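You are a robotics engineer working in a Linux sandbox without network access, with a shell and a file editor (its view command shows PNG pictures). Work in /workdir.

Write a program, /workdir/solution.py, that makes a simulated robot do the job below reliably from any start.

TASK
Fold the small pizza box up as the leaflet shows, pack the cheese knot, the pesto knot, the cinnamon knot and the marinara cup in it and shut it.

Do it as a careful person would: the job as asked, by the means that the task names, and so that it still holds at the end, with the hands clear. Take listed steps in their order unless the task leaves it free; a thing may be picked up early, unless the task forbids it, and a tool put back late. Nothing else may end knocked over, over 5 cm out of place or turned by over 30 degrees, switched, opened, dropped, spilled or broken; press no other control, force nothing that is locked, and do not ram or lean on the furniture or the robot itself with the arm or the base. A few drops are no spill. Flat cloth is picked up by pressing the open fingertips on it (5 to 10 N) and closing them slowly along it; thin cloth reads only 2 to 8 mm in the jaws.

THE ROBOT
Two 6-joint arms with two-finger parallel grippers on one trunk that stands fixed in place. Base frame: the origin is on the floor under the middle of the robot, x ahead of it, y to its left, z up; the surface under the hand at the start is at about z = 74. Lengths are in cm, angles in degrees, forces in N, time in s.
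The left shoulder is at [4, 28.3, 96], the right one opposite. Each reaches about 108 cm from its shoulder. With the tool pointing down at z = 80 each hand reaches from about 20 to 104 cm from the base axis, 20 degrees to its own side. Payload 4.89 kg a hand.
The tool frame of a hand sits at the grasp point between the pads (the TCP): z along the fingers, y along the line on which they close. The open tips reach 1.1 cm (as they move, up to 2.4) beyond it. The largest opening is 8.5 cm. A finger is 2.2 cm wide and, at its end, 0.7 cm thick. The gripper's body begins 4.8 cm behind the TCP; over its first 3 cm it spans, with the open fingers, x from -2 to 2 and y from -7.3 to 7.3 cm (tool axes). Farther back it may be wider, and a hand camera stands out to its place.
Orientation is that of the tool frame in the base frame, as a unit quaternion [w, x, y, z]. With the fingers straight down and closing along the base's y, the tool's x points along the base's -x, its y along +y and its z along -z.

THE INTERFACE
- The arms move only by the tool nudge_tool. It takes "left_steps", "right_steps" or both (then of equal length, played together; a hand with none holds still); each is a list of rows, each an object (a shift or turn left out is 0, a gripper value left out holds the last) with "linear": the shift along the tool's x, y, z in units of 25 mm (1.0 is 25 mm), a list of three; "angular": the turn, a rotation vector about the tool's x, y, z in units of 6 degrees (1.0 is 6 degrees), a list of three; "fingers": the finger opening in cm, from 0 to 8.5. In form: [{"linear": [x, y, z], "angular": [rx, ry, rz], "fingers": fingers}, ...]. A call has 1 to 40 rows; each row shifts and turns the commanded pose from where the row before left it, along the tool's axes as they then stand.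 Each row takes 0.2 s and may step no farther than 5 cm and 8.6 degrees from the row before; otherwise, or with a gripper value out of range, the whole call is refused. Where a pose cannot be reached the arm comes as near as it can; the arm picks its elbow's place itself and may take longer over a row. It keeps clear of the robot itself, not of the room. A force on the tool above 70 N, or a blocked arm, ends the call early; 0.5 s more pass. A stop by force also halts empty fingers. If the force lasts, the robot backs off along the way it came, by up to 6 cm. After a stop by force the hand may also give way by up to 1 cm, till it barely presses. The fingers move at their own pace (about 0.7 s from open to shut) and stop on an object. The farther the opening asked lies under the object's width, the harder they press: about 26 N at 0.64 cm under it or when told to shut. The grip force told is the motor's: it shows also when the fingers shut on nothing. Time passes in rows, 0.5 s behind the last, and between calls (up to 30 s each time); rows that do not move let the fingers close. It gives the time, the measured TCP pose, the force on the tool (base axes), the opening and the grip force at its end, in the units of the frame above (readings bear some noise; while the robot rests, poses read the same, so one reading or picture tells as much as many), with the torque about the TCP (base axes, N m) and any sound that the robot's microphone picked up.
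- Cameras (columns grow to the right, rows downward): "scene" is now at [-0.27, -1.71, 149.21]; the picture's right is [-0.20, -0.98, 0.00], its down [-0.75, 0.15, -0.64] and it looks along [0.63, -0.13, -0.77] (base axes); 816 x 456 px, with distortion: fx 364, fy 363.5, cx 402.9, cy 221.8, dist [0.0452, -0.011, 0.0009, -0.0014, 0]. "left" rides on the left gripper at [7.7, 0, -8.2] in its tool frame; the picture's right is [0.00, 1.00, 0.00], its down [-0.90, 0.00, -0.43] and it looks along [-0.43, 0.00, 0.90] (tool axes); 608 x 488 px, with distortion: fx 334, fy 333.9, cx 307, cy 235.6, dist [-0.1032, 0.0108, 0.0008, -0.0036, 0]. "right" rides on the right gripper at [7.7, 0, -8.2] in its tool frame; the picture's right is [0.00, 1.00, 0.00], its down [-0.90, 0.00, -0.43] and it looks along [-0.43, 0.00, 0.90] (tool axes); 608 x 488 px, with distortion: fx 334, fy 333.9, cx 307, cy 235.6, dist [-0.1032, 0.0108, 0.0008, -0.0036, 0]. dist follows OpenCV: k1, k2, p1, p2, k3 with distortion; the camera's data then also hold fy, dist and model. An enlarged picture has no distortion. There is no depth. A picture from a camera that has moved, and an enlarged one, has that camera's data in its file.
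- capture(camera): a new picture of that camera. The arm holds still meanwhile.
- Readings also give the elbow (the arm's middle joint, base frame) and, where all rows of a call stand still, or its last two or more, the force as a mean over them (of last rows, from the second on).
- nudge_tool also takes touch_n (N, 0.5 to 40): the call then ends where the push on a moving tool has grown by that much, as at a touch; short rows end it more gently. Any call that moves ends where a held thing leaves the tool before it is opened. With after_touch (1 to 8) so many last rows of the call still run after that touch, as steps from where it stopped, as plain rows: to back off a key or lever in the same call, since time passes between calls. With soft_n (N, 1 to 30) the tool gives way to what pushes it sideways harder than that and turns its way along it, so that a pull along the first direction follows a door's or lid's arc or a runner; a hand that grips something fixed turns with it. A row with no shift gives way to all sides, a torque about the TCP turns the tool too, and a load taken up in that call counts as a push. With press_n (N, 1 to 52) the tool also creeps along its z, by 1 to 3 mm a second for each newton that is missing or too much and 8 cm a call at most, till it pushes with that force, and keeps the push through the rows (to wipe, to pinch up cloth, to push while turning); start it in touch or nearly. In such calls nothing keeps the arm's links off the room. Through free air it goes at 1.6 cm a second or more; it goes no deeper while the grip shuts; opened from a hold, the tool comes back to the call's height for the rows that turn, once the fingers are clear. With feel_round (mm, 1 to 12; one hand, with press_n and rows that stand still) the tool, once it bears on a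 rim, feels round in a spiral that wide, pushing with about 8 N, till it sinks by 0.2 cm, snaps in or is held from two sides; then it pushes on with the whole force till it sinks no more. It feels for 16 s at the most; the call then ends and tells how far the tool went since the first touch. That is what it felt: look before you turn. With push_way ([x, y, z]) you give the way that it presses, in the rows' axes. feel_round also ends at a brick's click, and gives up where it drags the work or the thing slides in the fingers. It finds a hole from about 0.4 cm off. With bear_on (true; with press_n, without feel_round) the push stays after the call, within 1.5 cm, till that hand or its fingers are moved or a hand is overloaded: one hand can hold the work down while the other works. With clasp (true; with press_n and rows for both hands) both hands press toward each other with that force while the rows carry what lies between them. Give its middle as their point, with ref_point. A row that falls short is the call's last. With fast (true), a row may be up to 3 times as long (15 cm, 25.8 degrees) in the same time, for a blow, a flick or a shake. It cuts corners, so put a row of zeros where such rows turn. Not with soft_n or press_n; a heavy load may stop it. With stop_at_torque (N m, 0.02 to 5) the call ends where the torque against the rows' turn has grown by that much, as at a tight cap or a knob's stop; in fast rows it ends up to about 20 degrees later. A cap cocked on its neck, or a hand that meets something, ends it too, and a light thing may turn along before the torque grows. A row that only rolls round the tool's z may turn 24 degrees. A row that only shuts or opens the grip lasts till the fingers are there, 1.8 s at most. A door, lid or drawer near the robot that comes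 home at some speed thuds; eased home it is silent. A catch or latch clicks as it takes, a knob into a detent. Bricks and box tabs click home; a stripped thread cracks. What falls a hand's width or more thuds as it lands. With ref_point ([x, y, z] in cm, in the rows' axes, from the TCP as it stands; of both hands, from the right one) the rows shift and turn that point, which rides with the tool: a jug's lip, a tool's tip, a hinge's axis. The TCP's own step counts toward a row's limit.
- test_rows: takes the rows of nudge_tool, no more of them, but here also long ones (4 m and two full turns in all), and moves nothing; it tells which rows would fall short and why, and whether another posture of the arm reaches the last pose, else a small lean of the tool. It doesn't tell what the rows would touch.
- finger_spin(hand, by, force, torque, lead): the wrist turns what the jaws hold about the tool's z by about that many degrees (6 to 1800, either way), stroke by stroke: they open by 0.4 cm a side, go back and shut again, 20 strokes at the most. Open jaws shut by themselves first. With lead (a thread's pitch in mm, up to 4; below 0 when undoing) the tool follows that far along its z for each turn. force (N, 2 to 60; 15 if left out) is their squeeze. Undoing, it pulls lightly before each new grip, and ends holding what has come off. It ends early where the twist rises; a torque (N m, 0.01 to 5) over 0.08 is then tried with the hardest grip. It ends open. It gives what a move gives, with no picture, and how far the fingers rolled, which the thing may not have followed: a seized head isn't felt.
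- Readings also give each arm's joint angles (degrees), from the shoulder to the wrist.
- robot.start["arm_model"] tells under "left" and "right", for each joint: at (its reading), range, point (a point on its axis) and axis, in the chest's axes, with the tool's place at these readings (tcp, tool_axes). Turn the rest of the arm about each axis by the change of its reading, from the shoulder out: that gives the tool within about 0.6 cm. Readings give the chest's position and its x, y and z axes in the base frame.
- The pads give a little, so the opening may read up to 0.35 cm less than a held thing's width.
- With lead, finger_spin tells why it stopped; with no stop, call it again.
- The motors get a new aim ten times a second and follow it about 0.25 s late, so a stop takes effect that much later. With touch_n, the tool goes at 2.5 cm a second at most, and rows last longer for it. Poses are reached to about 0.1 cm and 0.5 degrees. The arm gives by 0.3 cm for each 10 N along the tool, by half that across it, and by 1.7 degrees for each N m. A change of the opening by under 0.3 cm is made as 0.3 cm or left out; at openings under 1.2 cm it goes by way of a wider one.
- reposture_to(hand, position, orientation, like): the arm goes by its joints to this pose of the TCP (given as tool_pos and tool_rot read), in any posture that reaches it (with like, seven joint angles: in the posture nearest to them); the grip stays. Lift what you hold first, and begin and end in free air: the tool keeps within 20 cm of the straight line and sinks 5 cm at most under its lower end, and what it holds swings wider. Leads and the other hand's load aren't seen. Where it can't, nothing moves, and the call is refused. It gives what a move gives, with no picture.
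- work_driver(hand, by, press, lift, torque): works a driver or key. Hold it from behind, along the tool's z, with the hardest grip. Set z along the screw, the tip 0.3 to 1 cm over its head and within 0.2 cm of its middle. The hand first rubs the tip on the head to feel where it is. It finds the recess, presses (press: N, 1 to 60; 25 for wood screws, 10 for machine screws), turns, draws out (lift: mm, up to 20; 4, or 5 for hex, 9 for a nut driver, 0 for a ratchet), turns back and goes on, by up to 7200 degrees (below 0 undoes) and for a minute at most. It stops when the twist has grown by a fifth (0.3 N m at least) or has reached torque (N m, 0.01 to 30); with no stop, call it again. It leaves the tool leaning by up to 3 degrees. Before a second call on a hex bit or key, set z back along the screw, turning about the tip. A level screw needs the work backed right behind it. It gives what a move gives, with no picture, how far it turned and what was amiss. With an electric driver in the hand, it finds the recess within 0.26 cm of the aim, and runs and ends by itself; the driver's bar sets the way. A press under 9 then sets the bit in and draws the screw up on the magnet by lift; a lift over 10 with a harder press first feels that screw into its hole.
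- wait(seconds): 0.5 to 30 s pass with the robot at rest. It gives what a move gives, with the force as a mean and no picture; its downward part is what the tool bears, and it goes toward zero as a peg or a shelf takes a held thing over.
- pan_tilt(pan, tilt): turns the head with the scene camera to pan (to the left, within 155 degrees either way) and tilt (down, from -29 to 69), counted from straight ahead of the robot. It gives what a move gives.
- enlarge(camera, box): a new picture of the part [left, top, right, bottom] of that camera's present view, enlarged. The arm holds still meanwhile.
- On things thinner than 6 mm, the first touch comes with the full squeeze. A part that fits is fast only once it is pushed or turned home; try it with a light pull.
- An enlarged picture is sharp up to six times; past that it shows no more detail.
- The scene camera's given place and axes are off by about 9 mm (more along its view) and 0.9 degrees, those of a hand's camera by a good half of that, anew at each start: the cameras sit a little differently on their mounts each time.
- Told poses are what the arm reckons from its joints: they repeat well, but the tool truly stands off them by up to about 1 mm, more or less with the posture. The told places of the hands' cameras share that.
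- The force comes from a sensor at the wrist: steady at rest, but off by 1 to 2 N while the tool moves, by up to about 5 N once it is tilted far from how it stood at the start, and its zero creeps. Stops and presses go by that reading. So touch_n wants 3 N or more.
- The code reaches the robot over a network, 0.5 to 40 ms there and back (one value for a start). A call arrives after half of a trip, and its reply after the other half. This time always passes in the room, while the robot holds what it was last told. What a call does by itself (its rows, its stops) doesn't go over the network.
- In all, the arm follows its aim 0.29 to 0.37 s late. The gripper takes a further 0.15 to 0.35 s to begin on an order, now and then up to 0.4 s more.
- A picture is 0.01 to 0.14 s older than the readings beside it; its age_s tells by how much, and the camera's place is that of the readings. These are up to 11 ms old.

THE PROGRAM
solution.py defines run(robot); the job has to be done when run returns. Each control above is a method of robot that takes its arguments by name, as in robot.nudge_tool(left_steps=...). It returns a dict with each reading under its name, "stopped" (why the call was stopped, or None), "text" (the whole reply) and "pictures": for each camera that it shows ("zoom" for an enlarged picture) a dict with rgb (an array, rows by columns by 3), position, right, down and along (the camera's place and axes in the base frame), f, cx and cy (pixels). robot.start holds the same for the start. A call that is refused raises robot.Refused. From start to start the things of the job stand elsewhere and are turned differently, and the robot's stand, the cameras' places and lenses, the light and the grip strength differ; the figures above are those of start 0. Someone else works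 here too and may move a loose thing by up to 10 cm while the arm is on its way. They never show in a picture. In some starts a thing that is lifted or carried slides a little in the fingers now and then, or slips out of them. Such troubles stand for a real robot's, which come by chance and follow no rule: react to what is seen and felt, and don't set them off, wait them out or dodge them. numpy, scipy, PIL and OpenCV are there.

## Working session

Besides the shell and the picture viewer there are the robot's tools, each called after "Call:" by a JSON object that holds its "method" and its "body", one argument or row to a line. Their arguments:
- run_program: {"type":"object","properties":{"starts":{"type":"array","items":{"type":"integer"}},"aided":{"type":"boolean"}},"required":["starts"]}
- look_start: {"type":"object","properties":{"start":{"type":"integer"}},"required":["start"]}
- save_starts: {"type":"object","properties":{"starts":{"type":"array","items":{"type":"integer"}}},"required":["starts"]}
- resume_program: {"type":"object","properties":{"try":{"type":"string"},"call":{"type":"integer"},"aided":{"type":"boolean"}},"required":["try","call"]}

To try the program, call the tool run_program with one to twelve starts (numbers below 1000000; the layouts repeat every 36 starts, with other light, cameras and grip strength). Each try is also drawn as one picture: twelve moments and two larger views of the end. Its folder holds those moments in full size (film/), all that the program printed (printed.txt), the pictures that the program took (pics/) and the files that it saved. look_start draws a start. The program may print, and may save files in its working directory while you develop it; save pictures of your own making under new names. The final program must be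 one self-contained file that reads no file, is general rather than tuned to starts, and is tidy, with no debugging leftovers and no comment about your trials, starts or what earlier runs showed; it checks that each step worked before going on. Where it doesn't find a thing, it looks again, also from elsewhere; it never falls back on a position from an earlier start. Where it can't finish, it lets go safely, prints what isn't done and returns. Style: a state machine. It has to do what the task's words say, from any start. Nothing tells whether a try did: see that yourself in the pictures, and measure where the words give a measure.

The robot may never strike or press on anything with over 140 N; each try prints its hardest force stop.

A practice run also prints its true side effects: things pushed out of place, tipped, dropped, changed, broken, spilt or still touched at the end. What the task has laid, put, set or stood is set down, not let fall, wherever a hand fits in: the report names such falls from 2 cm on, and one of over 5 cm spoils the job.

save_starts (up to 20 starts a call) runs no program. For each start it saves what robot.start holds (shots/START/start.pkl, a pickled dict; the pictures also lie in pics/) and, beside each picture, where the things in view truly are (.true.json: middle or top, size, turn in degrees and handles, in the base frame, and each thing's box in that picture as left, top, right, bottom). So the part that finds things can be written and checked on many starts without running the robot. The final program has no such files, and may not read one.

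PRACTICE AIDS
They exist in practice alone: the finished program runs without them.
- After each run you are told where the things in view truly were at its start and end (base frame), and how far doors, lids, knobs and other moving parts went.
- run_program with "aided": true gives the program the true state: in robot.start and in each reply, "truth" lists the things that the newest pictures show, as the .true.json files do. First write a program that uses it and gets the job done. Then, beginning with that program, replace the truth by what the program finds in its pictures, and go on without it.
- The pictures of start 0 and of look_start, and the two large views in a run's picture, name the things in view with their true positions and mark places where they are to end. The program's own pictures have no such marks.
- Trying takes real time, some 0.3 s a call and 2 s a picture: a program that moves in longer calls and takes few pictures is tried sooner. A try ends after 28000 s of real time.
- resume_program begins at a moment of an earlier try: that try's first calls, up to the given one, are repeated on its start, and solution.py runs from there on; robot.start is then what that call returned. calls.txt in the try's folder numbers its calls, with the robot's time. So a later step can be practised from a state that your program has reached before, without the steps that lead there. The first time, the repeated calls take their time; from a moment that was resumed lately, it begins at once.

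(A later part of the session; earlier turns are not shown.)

```bash
cd /workdir; cat dev/lib.py; sed -n 1,175p dev/plan.py
```

```text
import numpy as np, time
from scipy.spatial.transform import Rotation as Rot, Slerp
np.set_printoptions(precision=2,suppress=True,linewidth=200)
A=np.array
def unit(v):
    v=A(v,float); return v/np.linalg.norm(v)
def rot(axis,deg): return Rot.from_rotvec(unit(axis)*np.radians(deg)).as_matrix()
def q2R(q): return Rot.from_quat([q[1],q[2],q[3],q[0]]).as_matrix()
def R2q(R):
    q=Rot.from_matrix(R).as_quat(); return [q[3],q[0],q[1],q[2]]
def frame(z,y):
    z=unit(z); y=A(y,float); y=unit(y-z*(y@z)); return np.stack([np.cross(y,z),y,z],1)
_log=open('log.txt','w')
def print(*a):
    _log.write(' '.join(str(x) for x in a)+'\n'); _log.flush()
TIP=2.37
class Bot:
    def __init__(s,robot):
        s.r=robot; s.last=robot.start; s.T={}; s.n=0
        s.cmd={h:s.meas(h) for h in('left','right')}
        s.take(robot.start)
    def meas(s,h): return A(s.last[h+'_tool_pos'],float),q2R(s.last[h+'_tool_rot'])
    def force(s,h): return A(s.last[h+'_force'],float)
    def take(s,r):
        if 'left_tool_pos' in r: s.last=r
        for t in r.get('truth') or []: s.T[t['name'].replace('small pizza box ','')]=t
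        s.seen=[t['name'].replace('small pizza box ','') for t in r.get('truth') or []]
        return r
    def call(s,name,**k):
        s.n+=1
        return s.take(getattr(s.r,name)(**k))
    def box(s):
        b=s.T['small pizza box']; 
        return A([b['centre'][0],b['centre'][1],74.0]),rot([0,0,1],b['yaw'])
    def angles(s):
        b=s.T['small pizza box']
        return f"box {b['centre']} {b['yaw']} tilt {b.get('tilt')} | "+', '.join(f"{''.join(w[0] for w in n.split()).upper()}={s.T[n]['now']:.0f}" for n in sorted(s.seen) if 'now' in s.T[n])
    def rows(s,h,way,step=3.0,turn=6.0):
        p,R=s.cmd[h]; out=[]
        for w in way:
            p1,R1=A(w[0],float),w[1]; f=w[2] if len(w)>2 else None
            rv=Rot.from_matrix(R.T@R1).as_rotvec()
            n=max(1,int(np.ceil(max(np.linalg.norm(p1-p)/step,np.degrees(np.linalg.norm(rv))/turn)-1e-6)))
            d=(p1-p)/n
            for i in range(n):
                row={'linear':[float(x) for x in R.T@d/2.5],'angular':[float(x) for x in np.degrees(rv)/n/6]}
                if f is not None: row['fingers']=float(f)
                out.append(row); R=R@Rot.from_rotvec(rv/n).as_matrix()
            p,R=p1,R1
        return out,(p,R)
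    def go(s,left=None,right=None,step=3.0,turn=6.0,hold=0,tag='',**k):
        plan={h:s.rows(h,w,step,turn) for h,w in(('left',left),('right',right)) if w}
        n=max(len(v[0]) for v in plan.values())+hold
        for i in range(0,n,40):
            a={h+'_steps':(v[0]+[{}]*n)[i:min(n,i+40)] for h,v in plan.items()}
            r=s.call('nudge_tool',**a,**k)
            if r['stopped']: break
        for h,v in plan.items():
            s.cmd[h]=v[1]
            p,R=s.meas(h)
            e=p-v[1][0]; ea=np.degrees(Rot.from_matrix(v[1][1].T@R).magnitude())
            print(f"[{s.n}] t={r['clock']} {tag} {h} p={p} err={e} {ea:.1f}deg F={s.force(h)} op={r[h+'_opening']} gf={r[h+'_grasp_force']} {'STOP '+r['stopped'][:70] if r['stopped'] else ''}")
            if r['stopped'] or 'press_n' in k or 'soft_n' in k or 'touch_n' in k: s.cmd[h]=(p,R)
        extra=[l for l in r['text'].split('\n') if not l.startswith(('left_','right_','chest','head pan','clock','left joints','right joints','stopped in'))]
        if extra: print('    ',extra)
        return r

OTHER={'left':'right','right':'left'}
DOWN=A([[-1.,0,0],[0,1,0],[0,0,-1]])
def down(yaw,lean=0,toward=0):
    """tool x along yaw, body leaning by lean toward azimuth `toward`"""
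    R=rot(UP,yaw+180)@DOWN
    return rot([-np.sin(np.radians(toward)),np.cos(np.radians(toward)),0],lean)@R
def low(R):
    return 1.1*abs(R[2,0])+0.7*abs(R[2,1])
class Job(Bot):
    def __init__(s,robot):
        super().__init__(robot)
        s.arm={h:Arm(h,MODEL,[0,42*(1 if h=='left' else -1),96]) for h in OTHER}
        s.leaf=None; s.holding=None; s.ceiling=9
    def locate(s): s.o,s.B=s.box()
    def W(s,p): return s.o+A(p,float)@s.B.T
    def q(s,h): return s.arm[h].ik(*s.cmd[h])[0]
    def pose(s,tip,R):
        R=s.B@R; return s.W(tip)-R[:,2]*TIP,R
    def room(s,balls):
        g=(balls[...,4:,2]-RAD[4:]-74-1).min(-1)+2
        if s.leaf is not None:
            c,Rl,half=s.leaf
            d=np.linalg.norm(np.maximum(np.abs((balls-c)@Rl)-half,0),axis=-1)-RAD
            g=np.minimum(g,d.min(-1))
        return g
    def rate(s,h,poses):
        q,m=s.arm[h].slack(A([p[0] for p in poses]),A([p[1] for p in poses]))
        b=s.arm[h].balls(q)
        return min(m.min(),s.room(b).min(),-9 if np.ptp(q[:,5])>200 else 9),b
    def choose(s,works,holds,hands=('left','right')):
        """works: list (one per stroke) of variants [(cost,[(tip,R)..])]; holds: [(cost,tip,R)]"""
        best=None
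        for h in hands:
            H=[]
            for c,tip,R in holds:
                m,b=s.rate(OTHER[h],[s.pose(tip,R),s.pose(A(tip)+[0,0,10],R)])
                if m>0: H.append((min(m,5)-c,tip,R,b[0],c))
            if not H: continue
            HB=A([x[3] for x in H]); score=A([x[0]+x[4] for x in H]); cost=A([x[4] for x in H]); pick=[]
            for variants in works:
                S=[]
                for c,path in variants:
                    m,b=s.rate(h,[s.pose(*p) for p in path[::max(1,len(path)//4)]+path[-1:]]+[s.pose(A(path[k][0])+[0,0,9],path[k][1]) for k in(0,-1)])
                    S.append(np.minimum(min(m,5),gap(b[:,None],HB).min(0)-1)-c if m>0 else np.full(len(H),m-c))
                S=A(S); pick.append(S.argmax(0)); score=np.minimum(score,S.max(0))
            i=(score-cost).argmax()
            if best is None or score[i]-cost[i]>best[0]: best=(score[i]-cost[i],h,H[i][1:3],[v[p[i]][1] for v,p in zip(works,pick)])
        print('choose',best[0],best[1],'hold',best[2][0],'z',best[2][1][:,2],'x',best[2][1][:,0],'work',[(p[0][1][:,2],p[0][1][:,0]) for p in best[3]])
        return best[1:]
    def home(s,h):
        k=s.arm[h].side; return A([45,34*k,108.]),DOWN
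    def travel(s,h,goal,fingers=None):
        s.sync(h); arm=s.arm[h]; q0=s.q(h); q1=arm.ik(*goal)[0]; other=s.arm[OTHER[h]].balls(s.q(OTHER[h]))
        (p0,R0),(p1,R1)=s.cmd[h],goal[:2]
        J=lambda p,R:arm.ik(p,R)[0]
        hm=J(*s.home(h)); routes=[[q0,q1]]
        for dz in(6,12,20):
            routes.append([q0,J(p0+UP*dz,R0),J(p1+UP*dz,R1),q1])
        for k in(.3,.6,1):
            mid=(q0+q1)/2; routes.append([q0,mid+(np.r_[hm[:5],mid[5]]-mid)*k,q1])
            routes.append([q0,q0+(np.r_[hm[:5],q0[5]]-q0)*k,q1+(np.r_[hm[:5],q1[5]]-q1)*k,q1])
        best=None
        for i,r in enumerate(routes):
            Q=np.concatenate([np.linspace(a,b,2+int(np.abs(b-a).max()/2)) for a,b in zip(r,r[1:])])
            b=arm.balls(Q); floor=(b[:,:,2]-RAD).min(-1)
            g=min(gap(b,other).min()-1,s.room(b).min(),floor.min()-min(floor[0],floor[-1],74+s.ceiling)+3.5,3)-0.02*i
            if best is None or g>best[0]: best=(g,Q,i)
        P,R,_=arm.fk(best[1]); way=[]; last=s.cmd[h]
        for k in range(1,len(P)):
            if k==len(P)-1 or np.linalg.norm(P[k+1]-last[0])>4.5 or Rot.from_matrix(last[1].T@R[k+1]).magnitude()>np.radians(8):
                last=(P[k],R[k]); way.append(last+(fingers,))
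        way[-1]=(p1,R1,fingers)
        return s.go(**{h:way},step=4.8,turn=8.4,tag=f'travel r{best[2]} g{best[0]:.1f}')
    def sync(s,h): s.cmd[h]=s.meas(h)
    def rise(s,h,z=12):
        p,R=s.cmd[h]; dz=74+z-(p+R[:,2]*TIP)[2]
        while dz>0.3 and s.arm[h].slack(p+UP*dz,R)[1]<0.3: dz-=0.5
        if dz>0.3: s.go(**{h:[(p+UP*dz,R)]},tag='rise')
    def park(s,h):
        if s.holding==h: s.release()
        s.rise(h); s.travel(h,s.home(h))
    def release(s):
        if s.holding:
            h=s.holding; s.holding=None; s.sync(h); p,R=s.cmd[h]
            s.go(**{h:[(p+UP*3,R)]},step=1,tag='release'); s.sync(h); s.rise(h)
    def hold(s,h,tip,R,force):
        s.release(); s.rise(OTHER[h]); s.rise(h)
        if gap(s.arm[h].balls(s.arm[h].ik(*s.pose(A(tip)+[0,0,5],R))[0]),s.arm[OTHER[h]].balls(s.q(OTHER[h])))<6: s.park(OTHER[h])
        tip=A(tip,float)+UP*low(R)
        s.travel(h,s.pose(tip+[0,0,11],R),0)
        s.sync(h); s.go(**{h:[s.pose(tip+[0,0,1.0],R)]})
        s.go(**{h:[s.pose(tip-[0,0,1.0],R)]},touch_n=4,step=0.3,tag='touch')
        s.go(**{h:[s.cmd[h]]},hold=6,press_n=force,bear_on=True,push_way=list(R.T@-UP),tag='press')
        s.holding=h
    def rep(s,h,tag=''):
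        p,R=s.meas(h); o,B=s.box()
        print('   ##',tag,'tip',B.T@(p+R[:,2]*TIP-o),'F',B.T@(s.force(h)-s.F0),s.angles())
MODEL={'point':[[6,0,0],[0,0,0],[0,0,0],[0,0,0],[39.2,0,0]],'range':[[-170,170],[-95,112],[0,0],[2,164],[-66,273],[-170,170],[-175,175]]}
def holds(points,z=0.3,leans=(25,40,50),azs=range(0,360,30),spin=(0,90,180,270)):
    out=[]
    for p in points:
        for lean in leans:
            for az in azs:
                for k in spin:
                    out.append((0.02*lean,(p[0],p[1],z),down(az+k,lean,az)))
    return out
def flapwork(hinge,out,w,top,yaws=(0,180)):
    """variants of a stroke on a flat panel: hinge point, outward azimuth, width, final angle"""
    e=A([np.cos(np.radians(out)),np.sin(np.radians(out)),0]); h=A([*hinge,0.]); V=[]
    for k in yaws:
        R=down(out+k)
        V.append((0,[(h+e*(w*np.cos(a)+1.1)+UP*w*np.sin(a),R) for a in np.radians([-0,60,top])]))
    return V
def foldflap(s,h,R,hinge,out,w,top,force=22,lift=36,over=True,push=1.1):
    e=A([np.cos(np.radians(out)),np.sin(np.radians(out)),0]); h0=A([*hinge,0.]); half=1.1*abs(R[:,0]@e)+0.7*abs(R[:,1]@e)
    dz=0
    at=lambda xi,z:s.pose(h0+e*(xi+half)+UP*(z+dz),R)
    s.rise(h); s.travel(h,at(w+1,8),0)
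    s.sync(h); s.go(**{h:[at(w+0.8,0.5)]},hold=2); s.F0=s.force(h); s.sync(h)
    s.go(**{h:[at(w+0.8,-0.3)]},step=0.4,hold=1); s.rep(h,'table')
    p,Rm=s.meas(h); dz=(p+Rm[:,2]*TIP)[2]-74; E=s.B@e
    for k in range(3):
        s.go(**{h:[at(w+0.4,0.0)]*(k==0)+[at(w-push,0.0)]},step=0.4,hold=2); s.rep(h,'push')
        N=(s.force(h)-s.F0)@E
        if N>force-3: break
        push+=(force-N)/22
    zs=np.cumsum(np.minimum(0.08*1.18**np.arange(40),0.45)); zs=zs[zs<w*np.sin(np.radians(lift))]
    s.go(**{h:[at(np.sqrt(w*w-z*z)-push,z) for z in zs]},step=1); s.rep(h,'lift')
    z=zs[-1]
    if not over: z=4.5; s.go(**{h:[at(7.7,z)]},step=0.3,hold=3); s.rep(h,'curl')
    s.go(**{h:[at(w+0.6,z),at(w+0.6,0.15)]},step=1.5,hold=0); s.rep(h,'off')
    if not over: return
    s.locate(); way=[at(w-0.6,0.1)]
    for a in np.radians(np.linspace(10,top,26)):
        r=w-1.2; k=max(0,1-a/1.0)
        way.append(at(w*np.cos(a)+0.15*np.sin(a)-0.8*k,max(0.1,w*np.sin(a)-1.2+0.6*k)) if a<np.pi/2 else at(r*np.cos(a)+0.15*np.sin(a),0.15+r*np.sin(a)-0.15*np.cos(a)))
    s.go(**{h:way},step=1); s.rep(h,'over'); s.call('wait',seconds=4); s.rep(h,'over')
    s.go(**{h:way[:-14:-3]+[at(w*0.6,w)]},step=1.5); s.rep(h,'back')
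    s.rise(h)
def earwork(sx,sy,top=160):
    V=[]
    for k in(0,90,180,270):
        R=down(k); path=[]
        for a in np.radians(np.r_[-50,np.linspace(-30,top,19)]):
            e=A([-sx*np.sin(a),sy*np.cos(a),0]); n=A([sx*np.cos(a),sy*np.sin(a),0])
            half=0.15+1.1*abs(R[:,0]@n)+0.7*abs(R[:,1]@n)
            c=A([sx*9.15,sy*9.35,2.2])
            path.append((c+e*3.8+n*(half+max(0,-a)*2.5),R))
        V.append((0,path))
    return V

def drag(s,h,tip,R,shift):
    s.hold(h,tip,R,8); s.holding=None; p,Rm=s.cmd[h]
    s.go(**{h:[(p+A(shift),Rm)]},step=1.5,press_n=8,push_way=list(Rm.T@-UP),tag='press'); s.F0=0; s.rep(h,'drag')
    s.holding=h; s.release(); s.locate()
def sides(s):
    for sx in(1,-1):
        s.locate()
        h,hold,(path,)=s.choose([flapwork((9.15*sx,0),90-90*sx,5.1,134)],holds([(-2*sx,y) for y in(-4,0,4)],leans=(20,30),spin=(180,)))
        s.hold(OTHER[h],*hold,45); s.locate()
        foldflap(s,h,path[0][1],(9.15*sx,0),90-90*sx,5.1,166)
def ears(s):
    for sy in(1,-1):
        s.locate()
        h,hold,paths=s.choose([earwork(sx,sy,158 if sy<0 else 150) for sx in(1,-1)],holds([(0,-y*sy) for y in(0,3,6)],leans=(20,30),spin=(180,)))
        s.hold(OTHER[h],*hold,20); s.locate()
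        for path in paths:
            s.rise(h); s.travel(h,s.pose(path[0][0]+UP*8,path[0][1]),0); s.F0=s.force(h); s.sync(h)
            s.go(**{h:[s.pose(*p) for p in path]},step=2,hold=14 if sy<0 else 4);s.rep(h,'ear')
            s.go(**{h:[s.pose(*p) for p in path[:6:-2]]},step=2)
            s.rise(h); s.rep(h,'up')

def inner(phi,r):
    a=np.radians(phi); H=A([0,-9.65+.75*np.sin(a/2),5.2+.75*np.cos(a/2)])
```

```bash
cd /workdir; ls runs/041_start30 runs/041_start30/film; ls runs; sed -n 175,301p dev/plan.py
```

```text
runs/041_start30:
calls.txt
film
film.png
log.txt
looks.pkl
pics
printed.txt
solution.py
state20.pkl
state32.pkl
state56.pkl
state73.pkl
state97.pkl

runs/041_start30/film:
00_0s.png
01_11s.png
02_33s.png
03_49s.png
04_67s.png
05_81s.png
06_102s.png
07_118s.png
08_147s.png
09_172s.png
10_203s.png
11_216s.png
003_start4
004_start13
005_start13
006_start13
007_start13
008_start13
009_start13
010_start13
011_start13
012_start13
013_start13
014_start13
015_start13
016_start13
017_start13
018_start13
019_start13
020_start13
021_start13
022_start13
023_start13
023_start49
024_start13
025_start13
026_start13
027_start13
028_start13
029_start13
030_start13
031_start13
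032_start13
033_start13
034_start13
035_start13
036_start13
037_start13
038_start2
038_start23
038_start25
038_start29
038_start3
038_start31
039_start0
039_start12
039_start2
039_start29
039_start30
039_start4
039_start7
040_start0
040_start12
040_start2
040_start29
040_start30
040_start4
041_start30
    a=np.radians(phi); H=A([0,-9.65+.75*np.sin(a/2),5.2+.75*np.cos(a/2)])
    return H+r*A([0,np.sin(a),np.cos(a)])+0.15*A([0,-np.cos(a),np.sin(a)])
def front1(s):
    s.locate(); Y=A([0,1.,0])
    work=[(0,[(A([0,-21.5,0]),down(k)),(A([0,-10.5,9]),down(k)),(A([0,-6.5,6]),down(k+d)),(A([0,-8.5,2]),down(k+d))]) for k in(90,270) for d in(90,-90)]
    h,hold,(path,)=s.choose([work],holds([(x,y) for x in(-2,0,2) for y in (4,6,7.5)],leans=(20,30),spin=(180,)))
    if not s.holding: s.hold(OTHER[h],*hold,35)
    s.locate(); R=path[0][1]
    foldflap(s,h,R,(0,-9.65),-90,10.5,0,force=12,lift=20,over=False,push=0.55)
    s.locate(); at=lambda p:s.pose(p,R); w=10.5
    way=[]
    for a in np.radians(np.arange(6,91,4)):
        k=max(0,1-a/1.2)
        way.append(at([0,-9.65-w*np.cos(a)-0.15*np.sin(a)-1.1+0.8*k,min(8.2,w*np.sin(a)-2.3+1.3*k)]))
    s.go(**{h:way[:10]},step=1.5); s.rep(h,'42')
    s.go(**{h:way[10:]},step=1.5); s.rep(h,'90')
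    for a,b in((10,30),(40,60),(70,90)):
        s.go(**{h:[at(inner(f,3.3)-Y*1.1*np.cos(np.radians(f))) for f in range(a,b+1,10)]},step=1); s.rep(h,'phi%d'%b)
    R=path[-1][1]
    s.go(**{h:[s.pose([0,-5.6,5.7],R)]},turn=8); s.rep(h,'spin')
    return h,R
def front2(s,h,R):
    at=lambda y,z,op:s.pose([0,y-op/2,z],R)+(op,)
    s.go(**{h:[at(-5.9,5.7,op) for op in(1.3,2.3,3.3,4.3,5.2)]},hold=3); s.rep(h,'open')
    s.go(**{h:[at(-5.9,4.3,5.2)]},step=0.5); s.rep(h,'down')
    for y,z,op in((-5.9,4.0,4.2),(-6.2,3.0,3.7),(-7.0,2.6,2.9),(-7.9,2.5,2.0)):
        s.go(**{h:[at(y,z,op)]},hold=2); s.rep(h,'shut op %.1f'%s.last[h+'_opening'])
    s.go(**{h:[at(-9.27,2.5,0)]},hold=6); s.rep(h,'squeeze op %.1f'%s.last[h+'_opening'])
def carry(s,h,o1,yaw1):
    s.locate(); p,R=s.cmd[h]; B1=rot(UP,yaw1); D=B1@s.B.T
    s.go(**{h:[(A([*o1,74.])+D@(p-s.o),D@R)]},step=1.5,turn=3,hold=1); s.rep(h,'carried')
    s.go(**{h:[s.cmd[h]+(3,)]},hold=4); s.rep(h,'let')
    s.rise(h); s.rep(h,'up'); s.locate()
def lidparts(s):
    for hinge,out,w,pts in(((8.65,25.5),0,4.3,[(-2,y) for y in(20,24,28)]),((-8.65,25.5),180,4.3,[(2,y) for y in(20,24,28)]),((0,33.1),90,4.25,[(0,20),(0,24)])):
        s.locate()
        h,hold,(path,)=s.choose([flapwork(hinge,out,w,150)],holds(pts,leans=(20,30,40),spin=(180,)))
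        s.hold(OTHER[h],*hold,45); s.locate()
        foldflap(s,h,path[0][1],hinge,out,w,124 if out==90 else 160)
def tipext(w): return float(np.interp(w,[2,3.5,5,6.5,7.5,8.5],[2.37,2.28,2.08,1.72,1.42,1.05]))
def pinch(s,R,lam,y,z,extra=0,x=0):
    l=np.radians(lam); u=A([0,np.cos(l),-np.sin(l)]); a=A([0,np.sin(l),np.cos(l)])
    P=A([x,y,z]); w=(P-A([x,-9.8,5.35]))@u
    return s.W(P-u*w/2+a*tipext(w)),s.B@rot([1,0,0],-lam)@R,max(0,w-extra)
def front3(s,h,R):
    at=lambda y,z,op:s.pose([0,y-op/2,z],R)+(op,)
    s.go(**{h:[at(-5.9,5.7,op) for op in(1.3,2.3,3.3,4.3,5.2)]},hold=3); s.rep(h,'open')
    s.go(**{h:[at(-5.9,4.3,5.2)]},step=0.5); s.rep(h,'down')
    for y,z,op in((-5.9,4.0,4.2),(-6.2,3.0,3.7),(-7.0,2.6,2.9)):
        s.go(**{h:[at(y,z,op)]},hold=2); s.rep(h,'shut op %.1f'%s.last[h+'_opening'])
    s.park(OTHER[h]); s.locate()
    for lam,y,z in((8,-7.0,2.3),(16,-6.9,1.8),(24,-6.9,1.3),(30,-7.0,1.05)):
        s.go(**{h:[pinch(s,R,lam,y,z)]},turn=3,hold=2); s.rep(h,'tilt op %.1f gf %.1f'%(s.last[h+'_opening'],s.last[h+'_grasp_force']))
    for y in(-7.7,-8.4,-9.3):
        s.go(**{h:[pinch(s,R,30,y,1.05,0.7)]},hold=4); s.rep(h,'squeeze op %.1f gf %.1f'%(s.last[h+'_opening'],s.last[h+'_grasp_force']))
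def front4(s,h,R):
    s.go(**{h:[s.cmd[h][:2]+(5,)]},hold=3); s.locate()
    s.go(**{h:[s.pose([0,-9.15,6.5],R)+(5,)]},turn=6,step=1)
    s.go(**{h:[s.cmd[h]+(0,)]},hold=3); s.rep(h,'above')
    s.go(**{h:[s.pose([0,-9.15,4.1],R)]},step=0.5,hold=2); s.rep(h,'press')
    s.go(**{h:[s.pose([0,-9.25,6.5],R)]}); s.go(**{h:[s.cmd[h]+(3,)]},hold=3); s.rep(h,'up')
    s.go(**{h:[s.pose([0,-9.25,3.0],R)]}); s.go(**{h:[s.cmd[h]+(0,)]},hold=4); s.rep(h,'pinch op %.1f'%s.last[h+'_opening'])
def corner(b,l,r=18.35):
    b,T=np.radians([b,b+l]); return A([0,9.65+5.1*np.cos(b)+r*np.cos(T),0.15+5.1*np.sin(b)+r*np.sin(T)])
def best(s,h,variants):
    sc=[s.rate(h,[s.pose(*p[:2]) for p in v])[0] for v in variants]; print('best',np.round(sc,1)); return variants[int(np.argmax(sc))]
def ears2(s):
    s.locate(); sy=1
    h,hold,paths=s.choose([earwork(sx,sy,166) for sx in(1,-1)],holds([(0,-y*sy) for y in(0,2)],leans=(20,30),spin=(180,)))
    s.hold(OTHER[h],*hold,20); s.locate()
    for path in paths:
        path=path[8:]
        s.rise(h); s.travel(h,s.pose(path[0][0]+UP*8,path[0][1]),0); s.F0=s.force(h); s.sync(h)
        s.go(**{h:[s.pose(*p) for p in path]},step=2,hold=14);s.rep(h,'ear')
        s.go(**{h:[s.pose(*p) for p in path[::-2]]},step=2)
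        s.rise(h); s.rep(h,'up')

def raise_lid(s,h):
    s.locate(); X=[1,0,0]
    s.hold(OTHER[h],(0,-1,0.3),down(90,30,-90),20); s.locate()
    V=[]
    for k in(0,180):
        V.append([(corner(.62*T,.38*T)+rot(X,min(T,.62*T))@A([0,0,1.8]),rot(X,.62*T)@down(k)) for T in np.linspace(0,65,14)])
    path=best(s,h,V); tip,R=path[0]
    s.rise(h); s.travel(h,s.pose(tip+[0,.7,9],R),4.5); s.sync(h); s.F0=s.force(h)
    s.go(**{h:[s.pose(tip+[0,.7,0],R)]}); s.go(**{h:[s.pose(tip,R)+(0,)]},hold=4); s.rep(h,'pinch %.1f'%s.last[h+'_opening'])
    s.go(**{h:[s.pose(*p) for p in path]},hold=3); s.rep(h,'lifted')
    s.go(**{h:[s.pose(*p) for p in path[:4:-1]]}); s.rep(h,'lowered')
    s.go(**{h:[s.cmd[h]+(4,)]},hold=3); s.rep(h,'let')
    p,R=s.cmd[h]; s.go(**{h:[(p-R[:,2]*5,R)]}); s.rep(h,'off')
    R=down(90); Y=A([0,1.,0])
    s.travel(h,s.pose([0,35.5,17],R),0); s.sync(h)
    s.go(**{h:[s.pose([0,35.5,3.5],R)]}); s.rep(h,'behind')
    for Ts in((17,24,32),(40,50,60),(70,80,90)):
        s.go(**{h:[s.pose(corner(.58*T,.42*T)+Y*1.25-UP*2.9,R) for T in Ts]},step=1.5); s.rep(h,'T%d'%Ts[-1])
    R=down(90,35,90)
    s.go(**{h:[s.pose([0,y,z],R) for y,z in((13.9,18),(13.4,10),(12.6,6),(10.6,4.5))]},step=1.5,hold=5); s.rep(h,'held')
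    s.go(**{h:[s.pose([0,14,5],R),s.pose([0,24,12],R),s.pose([0,26,26],R)]},step=2); s.rep(h,'out')
    s.release(); s.park(OTHER[h]); s.park(h); s.rep(h,'rest')
def shut(s,h):
    s.locate(); g=OTHER[h]; Y=A([0,1.,0])
    Rg=down(-90,25,-90); c,n=np.cos(np.radians(25)),np.sin(np.radians(25))
    tip=A([0,-9.3,5.6]); edge=lambda y,z:s.pose(A([0,y-1.1*c,z-1.1*n]),Rg)
    s.travel(g,s.pose(tip+UP*8,Rg),0); s.sync(g); s.go(**{g:[s.pose(tip+UP*.8,Rg)]})
    s.go(**{g:[s.pose(tip-UP*1,Rg)]},touch_n=4,step=0.3,tag='touch'); s.F0=0; s.rep(g,'holder'); s.locate()
    s.go(**{g:[(s.cmd[g][0]-UP*.5,s.cmd[g][1])]}); s.rep(g,'holder')
    R=down(90); s.travel(h,s.pose([0,35.5,22],R),0); s.sync(h); s.go(**{h:[s.pose([0,35.5,0.6],R)]}); s.F0=s.force(h); s.rep(h,'behind')
    def arc(T):
        c=corner(T,0); return s.pose(c+Y*1.25-UP*min(c[2]-.5,np.interp(T,[10,45,90],[3.5,2.8,3.8])),R)
    for Ts in((9,14,20,26,32),(40,50,60),(70,80,90)):
        s.go(**{h:[arc(T) for T in Ts]},step=1.5); s.rep(h,'T%d'%Ts[-1])
    def at(T,r=None):
        b=90; lean=np.interp(T,[90,130],[0,20]); t=np.radians(T)
        r=r or np.interp(T,[100,150],[15.5,9.5]); R=down(90,lean,90)
        return s.pose(corner(b,T-b,r)+0.15*A([0,np.sin(t),-np.cos(t)])+1.1*R[:,0]*np.clip((180-lean-T)/4,-1,1),R)
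    s.go(**{h:[at(T) for T in(100,110,120,128)]},step=1); s.rep(h,'T128')
    s.go(**{g:[edge(-8.6,7.5),edge(-12.3,8.0)]}); s.rep(g,'ready')
    for Ts in((135,140),(145,150),(155,160,164)):
        s.go(**{h:[at(T) for T in Ts]},step=1); s.rep(h,'T%d'%Ts[-1])
    for y in(-9.5,-8.5,-7.6):
        s.go(**{g:[edge(y,8.0)]},step=0.7); s.rep(g,'tuck')
    s.go(**{h:[at(T) for T in(166,168,170,172)],g:[edge(-7.6-.15*k,8-.38*k) for k in(1,2,3,4)]}); s.rep(h,'T172')
    s.go(**{g:[edge(-11,7),edge(-16,14)]}); s.rep(h,'alone')
    s.go(**{h:[at(180),at(185)]},step=0.4,hold=4); s.rep(h,'home')
    s.go(**{h:[at(165)]},step=0.5,hold=2); s.rep(h,'eased')
    s.rise(h,25); s.rep(h,'free'); s.park(g); s.park(h); s.call('wait',seconds=10); s.rep(h,'rest')
    s.call('enlarge',camera='scene',box=[300,150,560,290]); s.rep(h,'rest')
```

```bash
cd /workdir; grep -l "RFE=-" runs/0*/log.txt | head -30; grep -h "over" runs/0[12]*/log.txt | grep -E "RS=1[3-6]" | cut -c1-250 | head; cat runs/041_start30/printed.txt | head -30
```

```text
runs/005_start13/log.txt
runs/006_start13/log.txt
runs/011_start13/log.txt
runs/012_start13/log.txt
runs/015_start13/log.txt
runs/016_start13/log.txt
runs/017_start13/log.txt
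runs/018_start13/log.txt
runs/023_start13/log.txt
runs/023_start49/log.txt
runs/024_start13/log.txt
runs/038_start2/log.txt
runs/038_start23/log.txt
runs/041_start30/log.txt
   ## over tip [7.81 0.02 3.05] F [4.62 1.3  1.1 ] box [69.9, -2.9, 74.1] -160.0 tilt 0 | BW=0, FW=0, IW=0, LBE=0, LFE=0, LS=0, RBE=0, RFE=0, RS=134, WT=0
   ## over tip [ 7.77 -0.    3.07] F [4.02 0.24 0.4 ] box [69.9, -2.9, 74.1] -160.0 tilt 0 | BW=0, FW=0, IW=0, LBE=0, LFE=0, LS=0, RBE=0, RFE=0, RS=134, WT=0
   ## over tip [ 7.65 -0.02  3.02] F [6.01 0.15 1.1 ] box [69.6, -3.0, 74.1] -160.0 tilt 0 | BW=0, FW=0, IW=-0, LBE=0, LFE=0, LS=0, RBE=-0, RFE=-0, RS=134, WT=-0
   ## over 136 tip [ 7.61 -0.05  3.04] F [ 4.32 -0.4   1.7 ] box [69.6, -3.0, 74.1] -160.0 tilt 0 | BW=0, FW=0, IW=-0, LBE=0, LFE=0, LS=0, RBE=-0, RFE=-0, RS=134, WT=-0
   ## over 136 tip [ 7.63 -0.04  3.02] F [4.64 0.76 2.4 ] box [69.6, -3.0, 74.1] -160.0 tilt 0 | BW=0, FW=0, IW=-0, LBE=0, LFE=0, LS=0, RBE=-0, RFE=-0, RS=134, WT=-0
   ## over 136 tip [ 7.63 -0.03  3.  ] F [ 4.66 -0.63  1.6 ] box [69.6, -3.0, 74.1] -160.0 tilt 0 | BW=0, FW=0, IW=-0, LBE=0, LFE=0, LS=0, RBE=-1, RFE=-1, RS=134, WT=-0
   ## over 136 tip [ 7.65 -0.06  3.02] F [ 4.51 -0.47  2.1 ] box [69.6, -3.0, 74.1] -160.0 tilt 0 | BW=0, FW=0, IW=-0, LBE=0, LFE=0, LS=0, RBE=-1, RFE=-1, RS=135, WT=-0
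   ## over 136 tip [ 7.62 -0.04  3.  ] F [4.02 1.41 1.9 ] box [69.6, -3.0, 74.1] -160.0 tilt 0 | BW=0, FW=0, IW=-0, LBE=0, LFE=0, LS=0, RBE=-1, RFE=-1, RS=135, WT=-0
   ## over 145 tip [ 7.37 -0.03  2.73] F [10.3   0.51  5.8 ] box [69.6, -3.0, 74.1] -160.0 tilt 0 | BW=0, FW=0, IW=-0, LBE=0, LFE=0, LS=0, RBE=-10, RFE=-10, RS=140, WT=-0
   ## over 155 tip [ 7.24 -0.05  2.43] F [15.71  1.94 15.  ] box [69.7, -3.0, 74.1] -160.0 tilt 0 | BW=0, FW=0, IW=-0, LBE=0, LFE=0, LS=0, RBE=-21, RFE=-21, RS=145, WT=-0
```

View /workdir/runs/041_start30/film/10_203s.png

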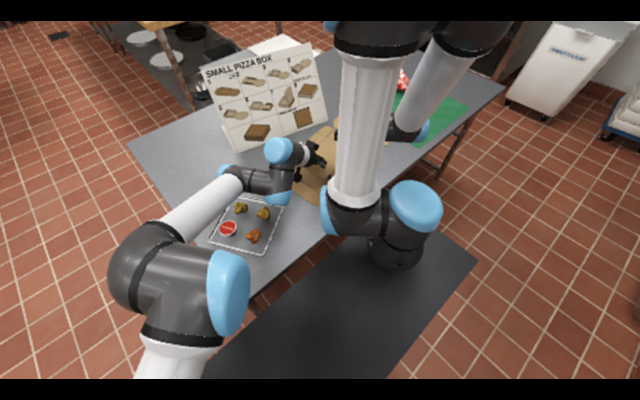

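```bash
cd /workdir; grep -E "##" runs/023_start13/log.txt | sed -E 's/ +/ /g' | cut -c1-200 | head -50
```

```text
 ## drag tip [ 0.5 -0.55 0.32] F [-2.55 1.51 6.1 ] box [70.0, -2.0, 74.1] -161.0 tilt 0 | BW=0, FW=0, IW=-0, LBE=0, LFE=0, LS=0, RBE=0, RFE=0, RS=0, WT=-0
 ## table tip [16.15 -0.02 -0.01] F [2.31 0.58 5.8 ] box [70.0, -2.0, 74.1] -161.0 tilt 0 | BW=0, FW=0, IW=-0, LBE=0, LFE=0, LS=0, RBE=0, RFE=0, RS=0, WT=-0
 ## push tip [15.39 -0.12 0.04] F [19.45 -0.03 6.8 ] box [70.5, -1.9, 74.1] -161.0 tilt 0 | BW=0, FW=0, IW=-0, LBE=0, LFE=0, LS=0, RBE=0, RFE=0, RS=-0, WT=-0
 ## lift tip [14.68 -0.08 2.68] F [19.35 -0. 4.4 ] box [70.6, -1.8, 74.1] -161.0 tilt 0 | BW=0, FW=0, IW=-0, LBE=0, LFE=0, LS=0, RBE=0, RFE=0, RS=32, WT=-0
 ## off tip [16.48 -0.03 0.18] F [ 0.35 -0.22 -0.3 ] box [70.6, -1.8, 74.1] -161.0 tilt 0 | BW=0, FW=0, IW=-0, LBE=0, LFE=0, LS=0, RBE=0, RFE=0, RS=10, WT=-0
 ## over tip [7.54 0.11 2.81] F [7.33 1.51 3.4 ] box [70.7, -1.8, 74.1] -162.0 tilt 0 | BW=0, FW=0, IW=-0, LBE=0, LFE=0, LS=0, RBE=-8, RFE=-8, RS=139, WT=-0
 ## back tip [13.3 0.23 5.12] F [ 0.06 -0.13 -0.5 ] box [70.7, -1.8, 74.1] -162.0 tilt 0 | BW=0, FW=0, IW=-0, LBE=0, LFE=0, LS=0, RBE=-1, RFE=-1, RS=80, WT=-0
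 ## table tip [-16.23 0.08 -0.02] F [-0.69 0.13 5.5 ] box [70.3, -1.9, 74.1] -161.0 tilt 0 | BW=0, FW=0, IW=-0, LBE=0, LFE=0, LS=0, RBE=-1, RFE=-1, RS=80, WT=-0
 ## push tip [-15.29 0.1 0.17] F [-26.24 7.66 -0.3 ] box [70.3, -1.9, 74.1] -161.0 tilt 0 | BW=0, FW=0, IW=-0, LBE=0, LFE=0, LS=2, RBE=-1, RFE=-1, RS=80, WT=-0
 ## lift tip [-14.18 0.09 3.29] F [-18.09 2.74 7.7 ] box [70.3, -1.9, 74.1] -161.0 tilt 0 | BW=0, FW=0, IW=-0, LBE=0, LFE=0, LS=40, RBE=-1, RFE=-1, RS=80, WT=-0
 ## off tip [-15.97 0.09 0.15] F [0.03 0.09 0.4 ] box [70.3, -1.9, 74.1] -161.0 tilt 0 | BW=0, FW=0, IW=-0, LBE=0, LFE=0, LS=15, RBE=-1, RFE=-1, RS=80, WT=-0
 ## over tip [-7.53 -0.04 2.95] F [-4.23 0.29 4.8 ] box [70.3, -1.9, 74.1] -161.0 tilt 0 | BW=0, FW=0, IW=-0, LBE=-3, LFE=-3, LS=136, RBE=-1, RFE=-1, RS=80, WT=-0
 ## back tip [-13.26 -0.04 5.09] F [0.29 0.22 0.1 ] box [70.3, -1.9, 74.1] -161.0 tilt 0 | BW=0, FW=0, IW=-0, LBE=-1, LFE=-1, LS=78, RBE=-1, RFE=-1, RS=80, WT=-0
 ## ear tip [5.83 6.68 2.27] F [-0.95 0.01 -0.2 ] box [70.3, -2.0, 74.1] -161.0 tilt 0 | BW=0, FW=0, IW=-0, LBE=-1, LFE=-1, LS=78, RBE=142, RFE=-1, RS=78, WT=-0
 ## up tip [ 7.06 12.88 11.95] F [-0.03 -0.09 -0.7 ] box [70.3, -2.0, 74.1] -161.0 tilt 0 | BW=0, FW=0, IW=-0, LFE=-1, LS=78, RBE=75, RFE=-1, RLW=-0, RS=77, WT=-0
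 ## ear tip [-6.09 6.54 2.22] F [0.58 0.75 0.1 ] box [70.4, -2.0, 74.1] -161.0 tilt 0 | BW=0, FW=0, IW=-0, LBE=146, LFE=-1, LS=74, RBE=75, RFE=-1, RS=77, WT=-0
 ## up tip [-7.09 12.79 11.96] F [ 0.41 -0.04 -0.5 ] box [70.4, -2.0, 74.1] -161.0 tilt 0 | BW=0, FW=0, IW=-0, LBE=74, LFE=-1, LS=74, RBE=75, RFE=-1, RS=77, WT=-0
 ## ear tip [ 5.29 -8.73 2.14] F [-0.42 -0.91 0.3 ] box [70.4, -1.9, 74.1] -161.0 tilt 0 | BW=0, FW=0, IW=-0, LBE=74, LFE=-1, LS=74, RBE=75, RFE=118, RS=85, WT=-0
 ## up tip [ 7.75 -13.13 11.9 ] F [ 0.03 -0.22 0.1 ] box [70.4, -1.9, 74.1] -161.0 tilt 0 | BW=0, FW=0, IW=-0, LBE=74, LS=74, L=-0, RBE=75, RFE=59, RS=79, WT=-0
 ## ear tip [-5.18 -8.52 2.13] F [-0.42 -0.6 -0.5 ] box [70.4, -1.9, 74.1] -161.0 tilt 0 | BW=0, FW=0, IW=-0, LBE=74, LFE=120, LS=82, RBE=75, RFE=59, RS=79, WT=-0
 ## up tip [ -7.78 -13.18 11.98] F [-0.47 0.48 -1.2 ] box [70.4, -1.9, 74.1] -161.0 tilt 0 | BW=0, FW=0, IW=-0, LBE=74, LFE=60, LS=76, L=-0, RBE=75, RS=79, WT=-0
 ## table tip [ 0.06 -22.12 0.01] F [ 3.08 -2.12 7.6 ] box [70.5, -1.9, 74.1] -161.0 tilt 0 | BW=0, FW=0, IW=-0, LBE=74, LFE=60, LS=76, RBE=75, RFE=59, RS=79, WT=-0
 ## push tip [ 0.02 -21.49 0.02] F [ -0.86 -13.56 0.2 ] box [70.6, -2.2, 74.1] -161.0 tilt 0 | BW=0, FW=0, IW=0, LBE=74, LFE=60, LS=76, RBE=75, RFE=59, RS=79, WT=-0
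 ## lift tip [ 0.03 -20.84 3.25] F [-1.17 -9.22 1.3 ] box [70.6, -2.2, 74.1] -161.0 tilt 0 | BW=0, FW=8, IW=10, LBE=74, LFE=60, LS=76, RBE=75, RFE=59, RS=79, WT=10
 ## curl tip [ 0.03 -19. 4.71] F [ 0.75 -7.03 3.7 ] box [70.6, -2.2, 74.1] -161.0 tilt 0 | BW=0, FW=-0, IW=16, LBE=74, LFE=60, LS=76, RBE=75, RFE=59, RS=79, WT=43
 ## off tip [ 0.12 -22.14 0.1 ] F [ 0.38 -0.13 -1. ] box [70.6, -2.2, 74.1] -161.0 tilt 0 | BW=0, FW=-0, IW=1, LBE=74, LFE=60, LS=76, RBE=75, RFE=59, RS=79, WT=17
 ## 42 tip [ -0.02 -18.31 5.23] F [ 0.33 -2.12 -1.6 ] box [70.6, -2.2, 74.1] -161.0 tilt 0 | BW=0, FW=17, IW=10, LBE=74, LFE=60, LS=76, RBE=75, RFE=59, RS=79, WT=36
 ## 90 tip [ 0.04 -10.8 8.3 ] F [ 1.43 -2.61 2.2 ] box [70.6, -2.2, 74.1] -161.0 tilt 0 | BW=0, FW=63, IW=13, LBE=74, LFE=78, LS=68, RBE=75, RFE=78, RS=69, WT=50
 ## phi30 tip [ 0.02 -8.79 8.88] F [ 0.26 -1.99 0.1 ] box [70.6, -2.2, 74.1] -161.0 tilt 0 | BW=0, FW=79, IW=10, LBE=74, LFE=87, LS=68, RBE=75, RFE=87, RS=69, WT=42
 ## phi60 tip [ 0.03 -6.87 7.85] F [-0.14 -1.01 3.8 ] box [70.6, -2.2, 74.1] -161.0 tilt 0 | BW=0, FW=90, IW=13, LBE=74, LFE=106, LS=71, RBE=75, RFE=106, RS=72, WT=47
 ## phi90 tip [ 0.03 -5.8 6.49] F [ 3.86 -6.62 14.1 ] box [70.6, -2.2, 74.1] -161.0 tilt 0 | BW=0, FW=96, IW=28, LBE=74, LFE=119, LS=77, RBE=75, RFE=118, RS=77, WT=46
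 ## spin tip [-0.15 -5.33 6.21] F [-4.67 0.87 11.3 ] box [70.6, -2.2, 74.1] -161.0 tilt 0 | BW=0, FW=95, IW=32, LBE=74, LFE=119, LS=78, RBE=75, RFE=119, RS=78, WT=46
 ## open tip [-0.03 -7.55 5.97] F [-1.73 0.81 6.5 ] box [70.6, -2.2, 74.1] -161.0 tilt 0 | BW=0, FW=94, IW=32, LBE=74, LFE=120, LS=79, RBE=75, RFE=119, RS=79, WT=47
 ## down tip [-0.01 -7.34 5.68] F [ 0.11 4.62 18. ] box [70.6, -2.2, 74.1] -161.0 tilt 0 | BW=0, FW=94, IW=38, LBE=74, LFE=120, LS=79, RBE=75, RFE=119, RS=79, WT=44
 ## down tip [-0.03 -7.1 5.22] F [ 0.6 9.42 23. ] box [70.6, -2.2, 74.1] -161.0 tilt 0 | BW=0, FW=94, IW=51, LBE=74, LFE=119, LS=80, RBE=75, RFE=118, RS=80, WT=36
 ## down tip [-0.03 -7.1 4.84] F [ 3.37 8.57 32.3 ] box [70.6, -2.2, 74.1] -161.0 tilt 0 | BW=0, FW=94, IW=59, LBE=74, LFE=118, LS=81, RBE=75, RFE=118, RS=81, WT=32
 ## shut tip [ 0.02 -8.06 2.76] F [-0.28 -2.34 7.4 ] box [70.6, -2.2, 74.1] -161.0 tilt 0 | BW=0, FW=90, IW=55, LBE=74, LFE=95, LS=81, RBE=75, RFE=94, RS=81, WT=38
 ## shut tip [-0.01 -8.36 2.18] F [0.89 0.12 5.2 ] box [70.6, -2.2, 74.1] -161.0 tilt 0 | BW=0, FW=86, IW=55, LBE=74, LFE=90, LS=81, RBE=75, RFE=89, RS=81, WT=40
 ## shut tip [ 0.02 -8.75 2.11] F [-0.67 -0.72 2.9 ] box [70.6, -2.2, 74.1] -161.0 tilt 0 | BW=0, FW=82, IW=55, LBE=74, LFE=88, LS=81, RBE=75, RFE=88, RS=81, WT=42
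 ## squeeze tip [-0.02 -9.08 1.9 ] F [-0.62 0.95 4.2 ] box [70.6, -2.2, 74.1] -161.0 tilt 0 | BW=0, FW=80, IW=55, LBE=74, LFE=87, LS=81, RBE=75, RFE=87, RS=81, WT=43
 ## let tip [-0.02 -9.23 1.57] F [ 0.47 -0.16 4.5 ] box [70.6, -2.2, 74.1] -161.0 tilt 0 | BW=0, FW=79, IW=56, LBE=74, LFE=87, LS=81, RBE=75, RFE=87, RS=81, WT=43
 ## up tip [-0.04 -9.32 11.74] F [ 0.29 0.53 -1.3 ] box [70.6, -2.2, 74.1] -161.0 tilt 0 | BW=0, FW=52, IW=30, LBE=74, LFE=79, LS=78, RBE=75, RFE=80, RS=80, WT=24
```

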